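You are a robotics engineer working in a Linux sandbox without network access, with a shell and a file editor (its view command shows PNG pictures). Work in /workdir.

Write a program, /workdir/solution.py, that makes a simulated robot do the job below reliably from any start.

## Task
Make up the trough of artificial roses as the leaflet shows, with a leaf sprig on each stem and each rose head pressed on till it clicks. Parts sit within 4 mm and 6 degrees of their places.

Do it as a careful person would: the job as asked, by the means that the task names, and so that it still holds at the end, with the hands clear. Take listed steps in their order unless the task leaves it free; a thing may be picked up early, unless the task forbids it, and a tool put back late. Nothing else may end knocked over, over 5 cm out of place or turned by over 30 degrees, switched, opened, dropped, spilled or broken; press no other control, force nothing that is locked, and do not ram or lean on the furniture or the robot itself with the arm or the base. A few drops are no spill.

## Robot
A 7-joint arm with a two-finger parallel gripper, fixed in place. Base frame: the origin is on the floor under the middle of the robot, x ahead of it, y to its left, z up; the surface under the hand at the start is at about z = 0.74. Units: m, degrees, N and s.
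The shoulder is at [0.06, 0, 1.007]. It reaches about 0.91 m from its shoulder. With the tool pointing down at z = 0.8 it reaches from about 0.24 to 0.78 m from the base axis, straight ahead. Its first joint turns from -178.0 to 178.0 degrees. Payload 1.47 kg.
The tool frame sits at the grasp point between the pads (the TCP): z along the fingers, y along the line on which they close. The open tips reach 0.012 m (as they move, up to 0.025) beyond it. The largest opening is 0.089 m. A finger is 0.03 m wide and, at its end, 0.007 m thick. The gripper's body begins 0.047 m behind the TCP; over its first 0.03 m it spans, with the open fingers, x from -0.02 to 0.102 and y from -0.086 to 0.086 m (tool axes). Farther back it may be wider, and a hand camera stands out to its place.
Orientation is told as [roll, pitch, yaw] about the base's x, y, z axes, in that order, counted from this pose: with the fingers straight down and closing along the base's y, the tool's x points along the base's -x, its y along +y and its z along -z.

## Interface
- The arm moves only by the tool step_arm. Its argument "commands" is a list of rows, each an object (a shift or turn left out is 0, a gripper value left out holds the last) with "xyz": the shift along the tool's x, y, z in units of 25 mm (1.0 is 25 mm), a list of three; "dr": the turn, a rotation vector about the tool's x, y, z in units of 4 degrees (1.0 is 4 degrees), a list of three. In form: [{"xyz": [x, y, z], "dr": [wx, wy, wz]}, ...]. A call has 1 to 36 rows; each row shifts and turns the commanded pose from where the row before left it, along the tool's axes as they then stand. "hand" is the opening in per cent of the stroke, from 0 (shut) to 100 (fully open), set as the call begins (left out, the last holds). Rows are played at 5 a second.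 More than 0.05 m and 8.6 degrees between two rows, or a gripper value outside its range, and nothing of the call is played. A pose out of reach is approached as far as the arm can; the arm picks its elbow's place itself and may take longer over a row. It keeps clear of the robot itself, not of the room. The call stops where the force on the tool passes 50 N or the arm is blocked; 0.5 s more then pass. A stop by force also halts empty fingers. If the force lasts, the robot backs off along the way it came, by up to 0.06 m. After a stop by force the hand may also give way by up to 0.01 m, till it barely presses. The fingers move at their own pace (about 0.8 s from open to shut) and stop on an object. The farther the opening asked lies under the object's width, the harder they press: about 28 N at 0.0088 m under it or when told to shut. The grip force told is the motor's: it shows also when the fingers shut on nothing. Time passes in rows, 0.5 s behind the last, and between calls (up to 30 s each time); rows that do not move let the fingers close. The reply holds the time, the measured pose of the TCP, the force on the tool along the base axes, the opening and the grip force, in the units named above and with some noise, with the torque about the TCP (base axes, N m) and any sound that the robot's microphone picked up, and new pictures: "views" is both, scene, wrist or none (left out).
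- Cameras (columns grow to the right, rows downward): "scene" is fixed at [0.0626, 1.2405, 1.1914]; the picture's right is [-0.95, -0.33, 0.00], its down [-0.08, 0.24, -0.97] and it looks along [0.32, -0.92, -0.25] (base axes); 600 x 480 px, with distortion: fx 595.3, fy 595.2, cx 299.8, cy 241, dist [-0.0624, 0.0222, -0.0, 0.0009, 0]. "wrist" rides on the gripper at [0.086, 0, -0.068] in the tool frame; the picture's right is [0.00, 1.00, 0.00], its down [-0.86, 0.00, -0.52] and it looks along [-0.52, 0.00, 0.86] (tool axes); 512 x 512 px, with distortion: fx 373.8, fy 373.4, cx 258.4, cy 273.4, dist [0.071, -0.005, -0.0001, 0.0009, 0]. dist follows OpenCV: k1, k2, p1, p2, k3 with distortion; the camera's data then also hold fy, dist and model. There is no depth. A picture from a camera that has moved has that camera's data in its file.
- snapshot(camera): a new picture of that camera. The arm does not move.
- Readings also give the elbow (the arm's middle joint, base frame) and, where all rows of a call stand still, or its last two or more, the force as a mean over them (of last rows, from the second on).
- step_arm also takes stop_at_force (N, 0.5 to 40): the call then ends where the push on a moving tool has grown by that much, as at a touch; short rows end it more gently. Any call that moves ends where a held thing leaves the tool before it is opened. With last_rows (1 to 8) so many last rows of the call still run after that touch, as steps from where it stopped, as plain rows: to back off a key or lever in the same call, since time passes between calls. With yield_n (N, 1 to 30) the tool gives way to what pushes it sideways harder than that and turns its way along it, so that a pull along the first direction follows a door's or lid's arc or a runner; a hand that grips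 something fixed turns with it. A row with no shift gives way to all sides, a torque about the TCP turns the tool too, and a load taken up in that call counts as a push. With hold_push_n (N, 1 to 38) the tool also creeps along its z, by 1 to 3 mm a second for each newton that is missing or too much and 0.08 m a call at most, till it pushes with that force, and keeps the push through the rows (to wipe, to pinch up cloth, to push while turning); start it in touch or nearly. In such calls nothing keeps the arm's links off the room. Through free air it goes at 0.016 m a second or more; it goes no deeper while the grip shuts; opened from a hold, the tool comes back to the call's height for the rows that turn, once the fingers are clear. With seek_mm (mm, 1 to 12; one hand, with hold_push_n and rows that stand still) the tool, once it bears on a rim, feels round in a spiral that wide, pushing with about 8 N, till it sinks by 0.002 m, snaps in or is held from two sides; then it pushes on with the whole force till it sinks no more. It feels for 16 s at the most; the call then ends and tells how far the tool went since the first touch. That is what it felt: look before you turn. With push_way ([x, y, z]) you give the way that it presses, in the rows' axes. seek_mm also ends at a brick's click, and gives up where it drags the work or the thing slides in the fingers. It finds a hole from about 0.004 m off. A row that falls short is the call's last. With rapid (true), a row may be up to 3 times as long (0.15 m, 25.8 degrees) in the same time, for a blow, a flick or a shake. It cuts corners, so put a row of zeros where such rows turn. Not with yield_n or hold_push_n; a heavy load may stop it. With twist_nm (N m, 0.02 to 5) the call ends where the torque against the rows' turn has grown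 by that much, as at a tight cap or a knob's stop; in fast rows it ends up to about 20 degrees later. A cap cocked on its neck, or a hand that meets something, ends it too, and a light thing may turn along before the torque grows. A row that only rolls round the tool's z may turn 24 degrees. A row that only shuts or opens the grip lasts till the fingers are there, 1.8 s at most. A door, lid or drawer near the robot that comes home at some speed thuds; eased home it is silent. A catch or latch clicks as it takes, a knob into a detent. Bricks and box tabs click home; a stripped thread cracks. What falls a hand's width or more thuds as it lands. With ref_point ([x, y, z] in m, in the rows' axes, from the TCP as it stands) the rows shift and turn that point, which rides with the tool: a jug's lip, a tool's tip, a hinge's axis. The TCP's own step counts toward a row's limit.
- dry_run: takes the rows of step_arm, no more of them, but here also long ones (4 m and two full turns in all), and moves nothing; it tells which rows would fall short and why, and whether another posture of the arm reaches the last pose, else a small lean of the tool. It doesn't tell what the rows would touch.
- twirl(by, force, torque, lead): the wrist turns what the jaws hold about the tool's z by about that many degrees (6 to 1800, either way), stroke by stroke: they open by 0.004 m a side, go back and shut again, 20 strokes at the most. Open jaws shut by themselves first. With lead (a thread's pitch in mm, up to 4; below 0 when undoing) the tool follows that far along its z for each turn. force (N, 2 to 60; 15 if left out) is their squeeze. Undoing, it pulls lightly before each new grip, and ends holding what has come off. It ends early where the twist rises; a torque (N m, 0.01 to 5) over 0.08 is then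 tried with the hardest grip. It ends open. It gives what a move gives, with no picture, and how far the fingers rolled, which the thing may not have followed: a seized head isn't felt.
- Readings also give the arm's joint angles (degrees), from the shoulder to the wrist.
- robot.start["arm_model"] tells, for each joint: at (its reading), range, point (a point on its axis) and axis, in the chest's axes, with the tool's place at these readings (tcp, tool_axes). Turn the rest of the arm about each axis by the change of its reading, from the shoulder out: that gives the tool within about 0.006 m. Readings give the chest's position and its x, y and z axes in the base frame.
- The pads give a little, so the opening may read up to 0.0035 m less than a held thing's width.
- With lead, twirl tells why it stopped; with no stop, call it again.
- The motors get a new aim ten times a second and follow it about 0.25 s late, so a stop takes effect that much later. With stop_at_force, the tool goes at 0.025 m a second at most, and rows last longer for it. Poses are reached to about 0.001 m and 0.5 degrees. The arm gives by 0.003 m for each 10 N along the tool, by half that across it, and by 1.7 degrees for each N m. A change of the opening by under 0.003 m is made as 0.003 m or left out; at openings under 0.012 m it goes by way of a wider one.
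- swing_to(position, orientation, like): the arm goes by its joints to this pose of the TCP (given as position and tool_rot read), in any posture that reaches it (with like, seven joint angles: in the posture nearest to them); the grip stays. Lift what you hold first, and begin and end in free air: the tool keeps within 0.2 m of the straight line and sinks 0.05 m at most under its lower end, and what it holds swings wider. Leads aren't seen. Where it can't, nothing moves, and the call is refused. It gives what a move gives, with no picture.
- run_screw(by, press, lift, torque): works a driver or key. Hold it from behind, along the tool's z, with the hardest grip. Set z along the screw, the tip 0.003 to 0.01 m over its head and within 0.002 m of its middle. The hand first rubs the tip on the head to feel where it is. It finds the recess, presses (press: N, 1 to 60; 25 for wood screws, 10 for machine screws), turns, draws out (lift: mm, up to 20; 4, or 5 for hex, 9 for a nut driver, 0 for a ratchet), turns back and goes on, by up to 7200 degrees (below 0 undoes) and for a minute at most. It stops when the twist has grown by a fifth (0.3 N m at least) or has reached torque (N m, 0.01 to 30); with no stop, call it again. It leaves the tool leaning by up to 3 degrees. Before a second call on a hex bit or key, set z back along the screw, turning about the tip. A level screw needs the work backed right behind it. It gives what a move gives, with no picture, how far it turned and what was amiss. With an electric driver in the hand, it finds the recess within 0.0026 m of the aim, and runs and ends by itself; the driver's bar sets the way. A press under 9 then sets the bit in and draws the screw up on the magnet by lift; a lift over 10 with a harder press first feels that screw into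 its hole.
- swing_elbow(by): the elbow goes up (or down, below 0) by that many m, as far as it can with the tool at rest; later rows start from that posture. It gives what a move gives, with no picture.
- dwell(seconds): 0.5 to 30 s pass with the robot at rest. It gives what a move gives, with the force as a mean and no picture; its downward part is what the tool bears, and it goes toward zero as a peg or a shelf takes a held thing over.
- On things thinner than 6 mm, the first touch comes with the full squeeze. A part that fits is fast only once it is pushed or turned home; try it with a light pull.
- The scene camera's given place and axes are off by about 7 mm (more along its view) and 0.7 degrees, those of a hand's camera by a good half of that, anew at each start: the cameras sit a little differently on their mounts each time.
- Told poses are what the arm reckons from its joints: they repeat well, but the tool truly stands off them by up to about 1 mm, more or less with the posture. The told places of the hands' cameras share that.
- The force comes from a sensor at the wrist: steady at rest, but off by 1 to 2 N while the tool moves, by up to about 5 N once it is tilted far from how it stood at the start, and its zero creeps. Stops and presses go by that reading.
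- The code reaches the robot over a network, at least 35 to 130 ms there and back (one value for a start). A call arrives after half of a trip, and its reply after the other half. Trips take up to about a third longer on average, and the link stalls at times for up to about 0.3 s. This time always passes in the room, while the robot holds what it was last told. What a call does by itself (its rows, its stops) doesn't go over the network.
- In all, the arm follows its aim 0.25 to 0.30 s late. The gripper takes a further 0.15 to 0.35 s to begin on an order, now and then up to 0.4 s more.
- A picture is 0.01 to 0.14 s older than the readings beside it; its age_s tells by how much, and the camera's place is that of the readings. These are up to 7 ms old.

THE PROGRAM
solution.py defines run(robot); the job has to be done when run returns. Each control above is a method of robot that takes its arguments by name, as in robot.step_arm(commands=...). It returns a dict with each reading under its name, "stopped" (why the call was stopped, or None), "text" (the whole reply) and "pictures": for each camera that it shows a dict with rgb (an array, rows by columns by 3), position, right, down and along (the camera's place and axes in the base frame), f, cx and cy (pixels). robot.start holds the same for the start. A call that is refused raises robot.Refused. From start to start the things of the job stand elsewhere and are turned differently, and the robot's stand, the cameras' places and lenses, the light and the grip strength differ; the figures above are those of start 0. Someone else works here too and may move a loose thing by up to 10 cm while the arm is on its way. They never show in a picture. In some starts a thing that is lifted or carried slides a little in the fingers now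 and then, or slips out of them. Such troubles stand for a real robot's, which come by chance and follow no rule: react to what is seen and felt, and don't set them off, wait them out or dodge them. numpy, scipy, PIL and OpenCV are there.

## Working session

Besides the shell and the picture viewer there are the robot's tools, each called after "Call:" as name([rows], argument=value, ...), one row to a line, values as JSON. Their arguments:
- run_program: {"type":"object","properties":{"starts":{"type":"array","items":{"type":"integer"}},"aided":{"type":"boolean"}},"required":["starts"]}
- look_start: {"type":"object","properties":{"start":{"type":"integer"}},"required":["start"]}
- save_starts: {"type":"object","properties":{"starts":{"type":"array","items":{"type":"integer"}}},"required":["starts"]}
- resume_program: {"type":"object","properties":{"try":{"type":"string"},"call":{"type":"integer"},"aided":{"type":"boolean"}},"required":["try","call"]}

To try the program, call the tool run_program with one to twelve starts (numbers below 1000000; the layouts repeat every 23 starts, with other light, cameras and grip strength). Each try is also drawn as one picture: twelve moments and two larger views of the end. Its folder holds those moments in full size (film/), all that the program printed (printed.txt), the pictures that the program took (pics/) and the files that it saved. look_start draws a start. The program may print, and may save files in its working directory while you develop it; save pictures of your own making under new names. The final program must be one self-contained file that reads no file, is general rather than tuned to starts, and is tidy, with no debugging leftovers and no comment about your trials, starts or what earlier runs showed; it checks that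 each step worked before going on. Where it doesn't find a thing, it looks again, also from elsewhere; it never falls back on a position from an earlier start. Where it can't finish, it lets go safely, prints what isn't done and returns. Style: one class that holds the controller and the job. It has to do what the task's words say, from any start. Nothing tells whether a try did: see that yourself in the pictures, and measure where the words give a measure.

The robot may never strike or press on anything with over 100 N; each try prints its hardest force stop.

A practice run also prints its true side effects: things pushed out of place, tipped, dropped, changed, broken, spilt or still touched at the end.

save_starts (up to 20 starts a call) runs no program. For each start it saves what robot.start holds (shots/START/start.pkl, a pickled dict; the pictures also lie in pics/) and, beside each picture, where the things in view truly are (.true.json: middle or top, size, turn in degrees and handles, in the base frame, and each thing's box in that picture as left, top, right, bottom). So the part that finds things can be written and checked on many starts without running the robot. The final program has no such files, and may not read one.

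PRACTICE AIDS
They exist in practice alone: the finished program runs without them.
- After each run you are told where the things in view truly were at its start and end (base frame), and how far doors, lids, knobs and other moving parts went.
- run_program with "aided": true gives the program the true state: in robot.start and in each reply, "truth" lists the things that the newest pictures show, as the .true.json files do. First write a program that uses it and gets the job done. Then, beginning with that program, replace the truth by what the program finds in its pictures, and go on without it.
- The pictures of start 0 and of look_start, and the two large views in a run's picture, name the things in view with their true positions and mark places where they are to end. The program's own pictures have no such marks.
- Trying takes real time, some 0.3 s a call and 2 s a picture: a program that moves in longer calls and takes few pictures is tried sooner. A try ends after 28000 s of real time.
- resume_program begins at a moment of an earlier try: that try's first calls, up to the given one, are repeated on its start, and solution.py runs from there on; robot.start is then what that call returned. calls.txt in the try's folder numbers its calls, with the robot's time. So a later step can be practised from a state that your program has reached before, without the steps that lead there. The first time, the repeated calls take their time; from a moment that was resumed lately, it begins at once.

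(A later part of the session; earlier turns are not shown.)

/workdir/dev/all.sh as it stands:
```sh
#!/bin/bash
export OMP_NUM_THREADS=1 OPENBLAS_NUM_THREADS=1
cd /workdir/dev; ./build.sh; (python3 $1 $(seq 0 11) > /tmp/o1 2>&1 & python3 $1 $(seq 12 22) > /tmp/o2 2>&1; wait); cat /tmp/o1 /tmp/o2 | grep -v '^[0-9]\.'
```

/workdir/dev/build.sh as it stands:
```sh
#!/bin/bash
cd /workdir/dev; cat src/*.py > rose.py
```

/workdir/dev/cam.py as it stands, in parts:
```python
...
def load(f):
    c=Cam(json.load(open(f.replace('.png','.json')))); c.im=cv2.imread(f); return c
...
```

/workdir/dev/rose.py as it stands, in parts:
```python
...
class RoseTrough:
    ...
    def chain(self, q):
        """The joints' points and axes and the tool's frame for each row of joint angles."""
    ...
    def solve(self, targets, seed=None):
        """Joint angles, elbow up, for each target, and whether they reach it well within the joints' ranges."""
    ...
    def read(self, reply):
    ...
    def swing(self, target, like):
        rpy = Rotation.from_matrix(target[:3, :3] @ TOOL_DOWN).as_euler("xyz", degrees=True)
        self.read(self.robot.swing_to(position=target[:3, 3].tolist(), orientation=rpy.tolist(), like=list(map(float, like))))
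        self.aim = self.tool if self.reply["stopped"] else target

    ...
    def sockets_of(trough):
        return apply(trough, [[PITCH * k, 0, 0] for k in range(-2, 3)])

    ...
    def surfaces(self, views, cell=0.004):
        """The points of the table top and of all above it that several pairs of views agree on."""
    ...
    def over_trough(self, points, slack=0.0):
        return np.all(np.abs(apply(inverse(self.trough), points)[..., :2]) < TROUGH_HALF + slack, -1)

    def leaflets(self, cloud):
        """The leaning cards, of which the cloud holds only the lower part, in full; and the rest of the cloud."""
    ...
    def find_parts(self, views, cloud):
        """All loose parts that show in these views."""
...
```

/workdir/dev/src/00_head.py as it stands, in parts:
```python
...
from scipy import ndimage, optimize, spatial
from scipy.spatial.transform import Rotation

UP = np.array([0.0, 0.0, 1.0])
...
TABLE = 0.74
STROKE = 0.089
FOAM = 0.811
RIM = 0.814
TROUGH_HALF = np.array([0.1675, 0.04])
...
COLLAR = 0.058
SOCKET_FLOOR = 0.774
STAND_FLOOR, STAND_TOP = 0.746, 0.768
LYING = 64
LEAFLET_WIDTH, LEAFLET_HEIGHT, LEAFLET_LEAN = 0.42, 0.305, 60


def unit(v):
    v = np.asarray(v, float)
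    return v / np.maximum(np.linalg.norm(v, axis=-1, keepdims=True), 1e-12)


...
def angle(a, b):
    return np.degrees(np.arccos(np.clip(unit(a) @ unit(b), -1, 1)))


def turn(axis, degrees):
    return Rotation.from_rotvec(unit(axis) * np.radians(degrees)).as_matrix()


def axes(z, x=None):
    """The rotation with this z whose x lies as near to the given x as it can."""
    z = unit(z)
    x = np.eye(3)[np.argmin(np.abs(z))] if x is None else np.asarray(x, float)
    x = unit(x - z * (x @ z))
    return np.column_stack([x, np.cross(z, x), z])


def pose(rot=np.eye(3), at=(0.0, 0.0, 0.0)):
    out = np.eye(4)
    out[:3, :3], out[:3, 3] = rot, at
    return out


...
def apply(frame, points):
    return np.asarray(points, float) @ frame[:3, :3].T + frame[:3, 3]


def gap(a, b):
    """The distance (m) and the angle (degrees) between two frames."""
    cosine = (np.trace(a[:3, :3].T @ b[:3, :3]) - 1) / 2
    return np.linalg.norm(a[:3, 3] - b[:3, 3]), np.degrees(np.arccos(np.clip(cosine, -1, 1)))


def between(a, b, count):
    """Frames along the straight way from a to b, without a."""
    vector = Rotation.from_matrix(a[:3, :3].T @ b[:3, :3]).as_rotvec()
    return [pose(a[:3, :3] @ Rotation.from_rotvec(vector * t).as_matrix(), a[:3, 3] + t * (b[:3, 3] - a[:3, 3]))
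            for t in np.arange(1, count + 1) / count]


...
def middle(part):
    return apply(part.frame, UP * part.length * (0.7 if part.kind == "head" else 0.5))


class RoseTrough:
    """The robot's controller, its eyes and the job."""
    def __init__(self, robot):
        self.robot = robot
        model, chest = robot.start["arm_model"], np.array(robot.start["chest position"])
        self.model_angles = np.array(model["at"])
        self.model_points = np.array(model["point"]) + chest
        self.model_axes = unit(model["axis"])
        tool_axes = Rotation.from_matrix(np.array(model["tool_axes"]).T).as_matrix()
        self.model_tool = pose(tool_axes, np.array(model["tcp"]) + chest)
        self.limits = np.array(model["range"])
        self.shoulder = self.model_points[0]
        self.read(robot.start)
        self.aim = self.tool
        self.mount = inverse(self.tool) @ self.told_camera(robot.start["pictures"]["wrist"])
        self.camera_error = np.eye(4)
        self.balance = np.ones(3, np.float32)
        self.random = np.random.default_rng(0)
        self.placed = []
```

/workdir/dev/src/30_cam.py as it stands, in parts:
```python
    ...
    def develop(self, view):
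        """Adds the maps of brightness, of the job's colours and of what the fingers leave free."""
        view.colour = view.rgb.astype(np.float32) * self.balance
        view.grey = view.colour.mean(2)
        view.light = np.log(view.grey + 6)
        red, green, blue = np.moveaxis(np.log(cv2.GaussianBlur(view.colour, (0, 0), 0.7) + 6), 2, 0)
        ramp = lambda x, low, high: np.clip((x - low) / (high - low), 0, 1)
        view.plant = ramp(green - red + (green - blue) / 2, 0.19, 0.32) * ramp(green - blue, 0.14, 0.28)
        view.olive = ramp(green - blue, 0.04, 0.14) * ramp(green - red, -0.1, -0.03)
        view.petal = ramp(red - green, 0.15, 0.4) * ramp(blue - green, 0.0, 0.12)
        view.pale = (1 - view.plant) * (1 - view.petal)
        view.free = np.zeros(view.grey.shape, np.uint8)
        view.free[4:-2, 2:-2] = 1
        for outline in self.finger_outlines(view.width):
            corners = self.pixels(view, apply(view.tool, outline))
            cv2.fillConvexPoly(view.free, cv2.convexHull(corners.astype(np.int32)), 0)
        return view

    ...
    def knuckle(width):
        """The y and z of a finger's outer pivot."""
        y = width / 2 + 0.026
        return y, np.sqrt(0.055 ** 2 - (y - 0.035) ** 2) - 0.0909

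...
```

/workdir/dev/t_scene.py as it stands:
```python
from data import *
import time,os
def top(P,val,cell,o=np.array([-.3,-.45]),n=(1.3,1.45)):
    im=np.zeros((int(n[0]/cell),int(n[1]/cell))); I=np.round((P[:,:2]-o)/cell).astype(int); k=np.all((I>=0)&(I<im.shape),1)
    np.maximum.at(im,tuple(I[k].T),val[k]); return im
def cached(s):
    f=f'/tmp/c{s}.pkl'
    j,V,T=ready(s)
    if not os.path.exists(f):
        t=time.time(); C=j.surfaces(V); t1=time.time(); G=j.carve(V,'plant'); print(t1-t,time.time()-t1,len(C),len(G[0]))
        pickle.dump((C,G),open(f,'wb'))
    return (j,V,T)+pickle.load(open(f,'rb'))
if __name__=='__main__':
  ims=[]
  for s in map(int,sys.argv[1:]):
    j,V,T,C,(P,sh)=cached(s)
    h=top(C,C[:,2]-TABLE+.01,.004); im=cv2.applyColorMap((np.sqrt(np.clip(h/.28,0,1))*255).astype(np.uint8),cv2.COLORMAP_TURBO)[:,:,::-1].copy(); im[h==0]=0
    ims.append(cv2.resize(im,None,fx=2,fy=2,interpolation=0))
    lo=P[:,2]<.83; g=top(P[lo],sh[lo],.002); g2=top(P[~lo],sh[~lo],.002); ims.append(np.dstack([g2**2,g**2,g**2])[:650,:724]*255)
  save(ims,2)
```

View /workdir/dev/a.png

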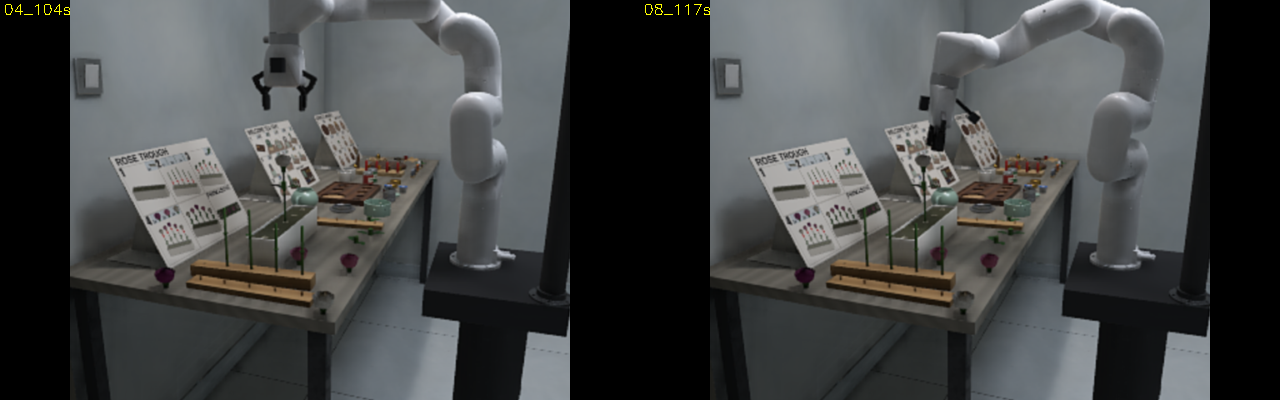

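```bash
cd /workdir/dev; cat > src/70_plan.py <<'E'

    # ---------------------------------------------------------------- keeping clear

    def hand_balls(self, width):
        """Balls (x, y, z, radius) that take up the hand's room at this opening."""
        y, z = self.knuckle(width)
        pad, tip = width / 2, z + 0.061
        corner = 0.035 - 0.091j + (y - 0.035 + (z + 0.091) * 1j) * (0.0435 + 0.018j) / (0.0355 + 0.042j)
        finger = [(x, pad + 0.0035, tip - back, 0.004) for x in (-0.011, -0.004, 0.004, 0.011) for back in (0.004, 0.012)]
        finger += [(x, pad + out, tip, 0.0) for x in (-0.015, 0.015) for out in (0.0, 0.007)]
        finger += [(x, pad + 0.007, tip - back, 0.009) for x in (-0.008, 0.008) for back in (0.024, 0.038)]
        finger += [(0, pad + 0.014, tip - 0.052, 0.016), (0, y, z, 0.015), (0, corner.real, corner.imag, 0.014),
                   (0, corner.real / 2 + 0.0175, corner.imag / 2 - 0.0455, 0.018), (0, 0.028, -0.068, 0.026),
                   (0, 0.016, -0.105, 0.042), (0, 0.01, -0.14, 0.044)]
        body = [(0, 0, -0.068, 0.026), (0.089, 0, -0.074, 0.028), (0.062, 0, -0.098, 0.018), (-0.052, 0, -0.105, 0.03),
                (0, 0, -0.18, 0.054), (0, 0, -0.22, 0.054), (0, 0, -0.26, 0.056)]
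        return np.vstack([finger, np.array(finger) * [1, -1, 1, 1], body])

    @staticmethod
    def balls_of(part):
        return np.c_[apply(part.frame, part.balls[:, :3]), part.balls[:, 3]]

    def watch(self, *apart):
        """Gathers what the arm has to keep clear of: everything known but these parts."""
        points = [self.scenery]
        if self.trough is not None:
            x, y = (np.linspace(-half, half, int(half / 0.0025)) for half in TROUGH_HALF)
            top = np.array([(a, b, RIM - FOAM) for a in x for b in y])
            rim = top[np.any(np.abs(top[:, :2]) == TROUGH_HALF, 1)]
            points += [apply(self.trough, top)] + [apply(self.trough, rim - UP * down) for down in np.arange(0.005, 0.074, 0.005)]
        globe = unit(np.random.default_rng(0).normal(size=(80, 3)))
        for part in self.loose + self.placed:
            if not any(part is other for other in apart):
                points += [ball[:3] + ball[3] * globe[:int(ball[3] * 4500)] for ball in self.balls_of(part)]
        self.obstacles = spatial.cKDTree(np.vstack(points))

    def clearance(self, q, width, held=None):
        """For each row of joint angles, the least gap between the arm, with what it holds, and all else."""
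        joints, directions, tools = self.chain(q)
        balls = self.hand_balls(width) if held is None else np.vstack([self.hand_balls(width), self.balls_of(held)])
        forearm = joints[:, None, 4] - directions[:, None, 4] * np.arange(5)[:, None] * 0.06
        centres = np.hstack([np.swapaxes(tools[:, :3, :3] @ balls[:, :3].T + tools[:, :3, 3:], 1, 2), forearm])
        radii = np.r_[balls[:, 3], np.full(5, 0.075)]
        gaps = centres[..., 2] - self.ground
        for group, reach in ((radii < 0.02, 0.04), (radii >= 0.02, 0.1)):
            gaps[:, group] = np.minimum(gaps[:, group], self.obstacles.query(centres[:, group], distance_upper_bound=reach)[0])
        from_column = np.linalg.norm((centres - self.shoulder)[:, :-3, :2], axis=2) - 0.085
        return np.minimum(np.min(gaps - radii, 1), np.min(from_column - radii[:-3], 1)).clip(max=0.02)

    def inland(self, points):
        """How far inside the table's edge these points lie."""
        return -np.max(points[..., :2] @ self.table[:, :2].T + self.table[:, 2], -1)

    def route(self, goal):
        """Joint angles that lead clear of everything to the goal; a held part stays low and over the table."""
        start, levers = self.q, np.array([0.7, 0.7, 0.3, 0.6, 0.3, 0.35, 0.12])
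        count = 260
        share = np.clip(self.random.uniform(-0.4, 1.4, (count, 1)) + self.random.normal(0, 0.25, (count, 1)) * (np.arange(7) > 3), 0, 1)
        seeds = start + share * (goal - start)
        tools = self.chain(seeds)[2]
        tools[:, :2, 3] += self.random.normal(0, 1, (count, 2)) * self.random.choice([0.005, 0.04, 0.1], (count, 1))
        tools[:, 2, 3] += self.random.uniform(0, 1, count) ** 1.5 * np.maximum(1.16 - tools[:, 2, 3], 0.06)
        vias, reached = self.solve(tools, seeds)
        nodes = np.vstack([start, goal, vias[reached]])
        room = self.clearance(nodes, self.width, self.held)
        useful = (room > 0.014) | (np.arange(len(nodes)) < 2)
        nodes, room = nodes[useful], room[useful]
        burden = np.ones(len(nodes))
        if self.held:
            centres = apply_all(self.chain(nodes)[2], middle(self.held))
            burden += 8 * (centres[:, 2] - TABLE) + 60 * np.maximum(0, 0.08 - self.inland(centres))
        lengths = np.linalg.norm(np.radians(nodes[:, None] - nodes) * levers, axis=2)
        costs = lengths * (burden[:, None] + burden) / 2 + 0.06
        clear = set()
        for _ in range(600):
            total, before = csgraph.dijkstra(costs, indices=0, return_predecessors=True)
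            if not np.isfinite(total[1]):
                break
            way = [1]
            while way[0]:
                way.insert(0, before[way[0]])
            for a, b in zip(way, way[1:]):
                if (a, b) not in clear:
                    run = np.linspace(0, lengths[a, b], int(lengths[a, b] / 0.01) + 3)
                    needed = np.minimum(np.minimum(room[a] + 0.1 * run, room[b] + 0.1 * run[::-1]) - 0.002, 0.012)
                    if np.any(self.clearance(np.linspace(nodes[a], nodes[b], len(run)), self.width, self.held) < needed):
                        costs[a, b] = costs[b, a] = 0
                        break
                    clear.add((a, b))
            else:
                return nodes[way]
        return None

    def travel(self, target, like=None):
        """Brings the tool to the target by a clear way."""
        goal, reached = self.solve(target, like)
        way = next((way for way in (self.route(goal[0]) for _ in range(3)) if way is not None), None) if reached[0] else None
        if way is None:
            raise RuntimeError("there is no clear way")
        for a, b in zip(way, way[1:]):
            steps = np.linspace(a, b, 60)
            tools = self.chain(steps)[2]
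            length, degrees = np.sum([gap(*pair) for pair in zip(tools, tools[1:])], 0)
            if self.held:
                count = int(max(length / 0.025, degrees / 7)) + 2
                self.go(list(self.chain(np.linspace(a, b, count)[1:])[2]))
            else:
                for q in np.linspace(a, b, int(max(length / 0.3, np.abs(b - a).max() / 100)) + 2)[1:]:
                    self.swing(self.chain(q)[2][0], q)
        self.go([target])

    def nearby(self, target, margin=0.006):
        """Whether the tool can go straight to the target."""
        q, reached = self.solve(between(self.aim, target, int(gap(self.aim, target)[0] / 0.012) + 1), self.q)
        margin = min(margin, self.clearance(self.q, self.width, self.held)[0] - 0.002)
        return reached.all() and self.clearance(q, self.width, self.held).min() > margin

    # ---------------------------------------------------------------- choosing grips

    def grips(self, part):
        """Ways to hold the part, best first: a cost and the tool's frame in the part's, to be turned about the part's axis."""
        tip = self.knuckle(WIDTHS[part.kind])[1] + 0.061
        heights = {"stem": [part.length - 0.018, part.length - 0.04], "sprig": [0.016, 0.0035], "head": [0.036]}[part.kind]
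        spots = ((0, 0.016, 0.0), (0, 0.009, 0.5), (0.008, 0.007, 1.0), (0, 0.0045, 2.0), (0.011, 0.004, 3.0), (0, 0.003, 4.0))
        found = []
        for rank, height in enumerate(heights):
            for tilt in (0, 10, 20, 30, 40, 50, 60, 75, 90, 105, 120, 130, 140, 150):
                for side in {1, -1 if tilt else 1}:
                    rot = turn([0, 1, 0], side * tilt) @ np.diag([1.0, -1, -1])
                    for across, back, cost in spots:
                        for x in {across, -across}:
                            frame = pose(rot, UP * height - rot @ [x, 0, tip - back])
                            corners = apply(frame, [(-0.015, 0, tip), (0.015, 0, tip)])[:, 2]
                            if part.kind == "stem":
                                fits = tilt <= 90 and (rank == 0 or tilt >= 50)
                            elif part.kind == "sprig":
                                fits = corners.min() > 0.0098 if rank == 0 else corners.max() < 0.009
                            else:
                                fits = back > 0.005
                            if fits:
                                found.append((tilt / 15 + cost + rank + 0.3 * (side < 0), frame))
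        return sorted(found, key=lambda entry: entry[0])

    def judge(self, tools, shifts, width):
        """The cost (inf where it can't be done) and joint angles of each tool frame, passed through with these shifts."""
        q, reached = self.solve(tools)
        cost, room = np.full(len(tools), np.inf), np.full(len(tools), 0.02)
        alive = np.flatnonzero(reached & (np.abs(q[:, 6]) < 163) & (q[:, 5] > -75) & (q[:, 3] < 162))
        for shift in [np.zeros(3), *shifts]:
            moved = tools.copy()
            moved[:, :3, 3] += shift
            if len(alive):
                there, reached = self.solve(moved[alive], q[alive])
                room[alive] = np.minimum(room[alive], self.clearance(there, width))
                alive = alive[reached & (room[alive] > 0.0004) & (np.abs(there - q[alive]).max(1) < 60)]
        strain = np.maximum(0, 42 - q[:, 3]) / 8 + np.maximum(0, 20 - np.abs(q[:, 5])) / 15 + np.abs(q[:, 6] / 150) ** 3
        cost[alive] = (strain + 6 * np.maximum(0, 1 - room / 0.008) ** 2)[alive]
        return cost, q

    @staticmethod
    def lift_of(part):
        """The shift that takes a loose part off what it rests on."""
        return 0.04 * (part.frame[:3, 2] if part.frame[2, 2] > 0.8 else UP)

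    def pick_costs(self, part, grips):
        tools = part.frame @ grips
        back, lift = -STANDOFF * tools[:, :3, 2], self.lift_of(part)
        return self.judge(tools, [back / 3, back * 2 / 3, back, lift / 2, lift], OPENINGS[part.kind])

    def place_costs(self, part, grip, goal):
        tools = goal.frames @ grip
        back, rise = -STANDOFF * tools[:, :3, 2], UP * (goal.depth + 0.025)
        cost, q = self.judge(tools, [rise / 2, rise, back / 2, back], OPENINGS[part.kind])
        return cost + goal.costs, q

    def plan(self, part, goal):
        """The best grip for taking the part from where it lies to the goal, or None."""
        spins = np.array([pose(turn(UP, a)) for a in range(0, 360, 15)])
        best = Bag(cost=np.inf)
        for cost, grip in self.grips(part):
            if cost >= best.cost:
                break
            self.watch(part)
            picks, q = self.pick_costs(part, spins @ grip)
            if part.kind == "sprig":
                picks += 1.5 * np.abs(spins[:, 1, 0])
            self.watch(part, goal.stem)
            for k in np.argsort(picks)[:None if part.kind == "sprig" else 1]:
                if cost + picks[k] < best.cost:
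                    turned = spins[k] @ grip if part.kind == "sprig" else grip
                    total = cost + picks[k] + self.place_costs(part, turned, goal)[0].min()
                    if total < best.cost:
                        best = Bag(cost=total, part=part, goal=goal, grip=spins[k] @ grip, q=q[k])
        return best if np.isfinite(best.cost) else None
E
python3 - <<'E'
s=open('/workdir/dev/src/00_head.py').read()
s=s.replace("from scipy.spatial.transform","from scipy.sparse import csgraph\nfrom scipy.spatial.transform")
s=s.replace("LYING = 64\n","""LYING = 64
WIDTHS = {"stem": 0.0059, "sprig": 0.014, "head": 0.041}
OPENINGS = {"stem": 0.02, "sprig": 0.025, "head": 0.054}
DEPTHS = {"stem": FOAM - SOCKET_FLOOR, "sprig": COLLAR, "head": 0.012}
STANDOFF = 0.06
""")
s=s.replace("def gap(a, b):","""def apply_all(frames, point):
    return frames[:, :3, :3] @ point + frames[:, :3, 3]


def gap(a, b):""")
s=s.replace("        self.placed = []\n","""        self.trough, self.table, self.held = None, None, None
        self.loose, self.placed = [], []
        self.scenery, self.ground = -9 * UP[None], UNSEEN_TOP
        self.watch()
""").replace("STROKE = 0.089","UNSEEN_TOP = 1.02\nSTROKE = 0.089")
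open('/workdir/dev/src/00_head.py','w').write(s)
E
cat > src/68_map.py <<'E'

    def map_out(self, views):
        """Finds the table's edge, the loose parts and all else that stands in the way."""
        cloud = self.surfaces(views)
        flat = np.unique(np.round(cloud[np.abs(cloud[:, 2] - TABLE) < 0.005, :2] / 0.004), axis=0) * 0.004
        crowd = spatial.cKDTree(flat).query_ball_point(flat, 0.02, return_length=True)
        self.table = spatial.ConvexHull(flat[crowd > 30]).equations
        cards, cloud = self.leaflets(cloud)
        self.loose = self.find_parts(views, cloud)
        cloud = cloud[(cloud[:, 2] > TABLE + 0.006) & ~self.over_trough(cloud, 0.008)]
        balls = np.vstack([self.balls_of(part) for part in self.loose + self.placed] + [[0, 0, -9, 0]])
        distance, nearest = spatial.cKDTree(balls[:, :3]).query(cloud)
        apart = (distance - balls[nearest, 3] > 0.014) | (self.share(views, "wood", cloud) > 0.6)
        cloud = cloud[apart]
        crowd = spatial.cKDTree(cloud).query_ball_point(cloud, 0.009, return_length=True)
        self.scenery, self.ground = np.vstack([cards, cloud[crowd > 4]]), TABLE
        self.watch()
E
cat > src/80_job.py <<'E'

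    # ---------------------------------------------------------------- the job

    def part_at(self, kind, socket):
        return next((part for part in self.placed if (part.kind, part.socket) == (kind, socket)), None)

    def goal_for(self, kind, socket):
        """Where a part of this kind is to end at that socket: its frames, one for each turn that looks the same."""
        stem = self.part_at("stem", socket) if kind != "stem" else None
        if stem:
            seat = pose(axes(stem.frame[:3, 2], self.trough[:3, 1]), apply(stem.frame, UP * (stem.length - DEPTHS[kind])))
        else:
            seat = pose(self.trough[:3, :3], self.sockets_of(self.trough)[socket] - UP * DEPTHS[kind])
        frames = np.array([seat @ pose(turn(UP, a)) for a in range(0, 360, 180 if kind == "sprig" else 15)])
        return Bag(frames=frames, costs=0.0, depth=DEPTHS[kind], stem=stem, socket=socket)
E
sed -i 's/        view.pale = /        view.wood = ramp(red - green, 0.07, 0.13) * ramp(green - blue, 0.12, 0.2)\n        view.pale = /' src/30_cam.py
cat > t_plan.py <<'E'
from t_scene import *
def mapped(s):
    f=f'/tmp/m{s}.pkl'
    if not os.path.exists(f):
        j,V,T,C,_=cached(s); j.surfaces=lambda v:C; j.map_out(V); del j.surfaces
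        pickle.dump({k:v for k,v in vars(j).items() if k!='robot'},open(f,'wb'))
    j=RoseTrough.__new__(RoseTrough); vars(j).update(pickle.load(open(f,'rb'))); return j
if __name__=='__main__':
  for s in map(int,sys.argv[1:]):
    j=mapped(s); t=time.time(); out=[]
    for kind,vs in(('stem','short medium long medium short'),('sprig','leaf '*5),('head','white pink purple pink white')):
        for k in(0,4,1,3,2):
            g=j.goal_for(kind,k); C=[p for p in j.loose if p.kind==kind and p.variant==vs.split()[k]]
            P=[x for x in(j.plan(p,g) for p in C) if x]
            if P: b=min(P,key=lambda x:x.cost); p=b.part; out.append('%.0f@%.0f'%(b.cost,angle(b.grip[:3,2],-UP)) if b.cost>3 else '.')
            else: p=C[0]; out.append('NONE(%s %s t%.0f)'%(p.name,middle(p).round(2),angle(p.frame[:3,2],UP)))
            j.loose=[x for x in j.loose if x is not p]; p.frame=g.frames[0]; p.socket=k; j.placed.append(p)
        out.append('|')
    print(s,round(time.time()-t),*out)
E
./all.sh t_plan.py
```

```text
0 23 . . . . . | . . 4@0 5@0 6@30 | . . . . . |
1 48 . . . . . | . . 4@0 6@20 6@0 | . . . NONE(pink head [0.23 0.79 0.76] t178) . |
2 48 . . . . . | . 3@0 3@0 6@10 8@20 | . . . NONE(pink head [0.39 0.65 0.75] t179) . |
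3 31 . . . . . | 3@0 3@0 3@0 5@0 5@10 | . . . . . |
4 27 . . . . . | . 3@0 4@0 4@0 7@0 | . . . . . |
5 31 . . . . . | 4@0 3@0 4@0 4@0 7@30 | . . . . . |
6 41 . . . . . | 4@0 4@0 4@0 4@10 6@0 | . . . 15@105 . |
7 37 . . . . . | . . 4@0 4@0 5@0 | . . . 5@50 . |
8 31 . . . . . | 4@0 4@0 4@0 4@0 5@0 | . . . . . |
9 15 . . . . . | . . 3@0 4@0 4@0 | . . . . . |
10 32 . . . . . | 3@0 3@0 4@0 4@0 6@10 | . 4@40 . 3@10 . |
11 27 . . . . . | 3@0 3@0 4@0 4@0 5@0 | . . . . . |
12 28 . . . . . | . 4@0 4@0 4@0 5@10 | . . . . . |
13 36 . . . . . | . 3@0 4@0 5@0 6@10 | . . . . . |
14 17 . . . . . | . 4@0 4@0 4@0 4@10 | . . . . . |
15 34 . . . . . | . . 4@0 5@0 6@0 | . . . . . |
16 33 . . . . . | 3@0 4@0 4@0 4@0 5@0 | . . . . . |
17 19 . . . . . | . . . 4@0 5@0 | . . . . . |
18 29 . . . . . | . 4@0 4@0 4@0 5@10 | . . . . . |
19 19 . . . . . | . 4@0 4@0 4@0 5@20 | . . . . . |
20 47 . . . . . | . 4@0 4@0 4@0 NONE(leaf sprig [ 0.8  -0.1   0.75] t0) | . . . . . |
21 15 . . . . . | . . 4@0 4@0 4@0 | . . . . . |
22 30 . . . . . | 4@0 4@0 4@0 4@0 4@10 | . . . . . |
```

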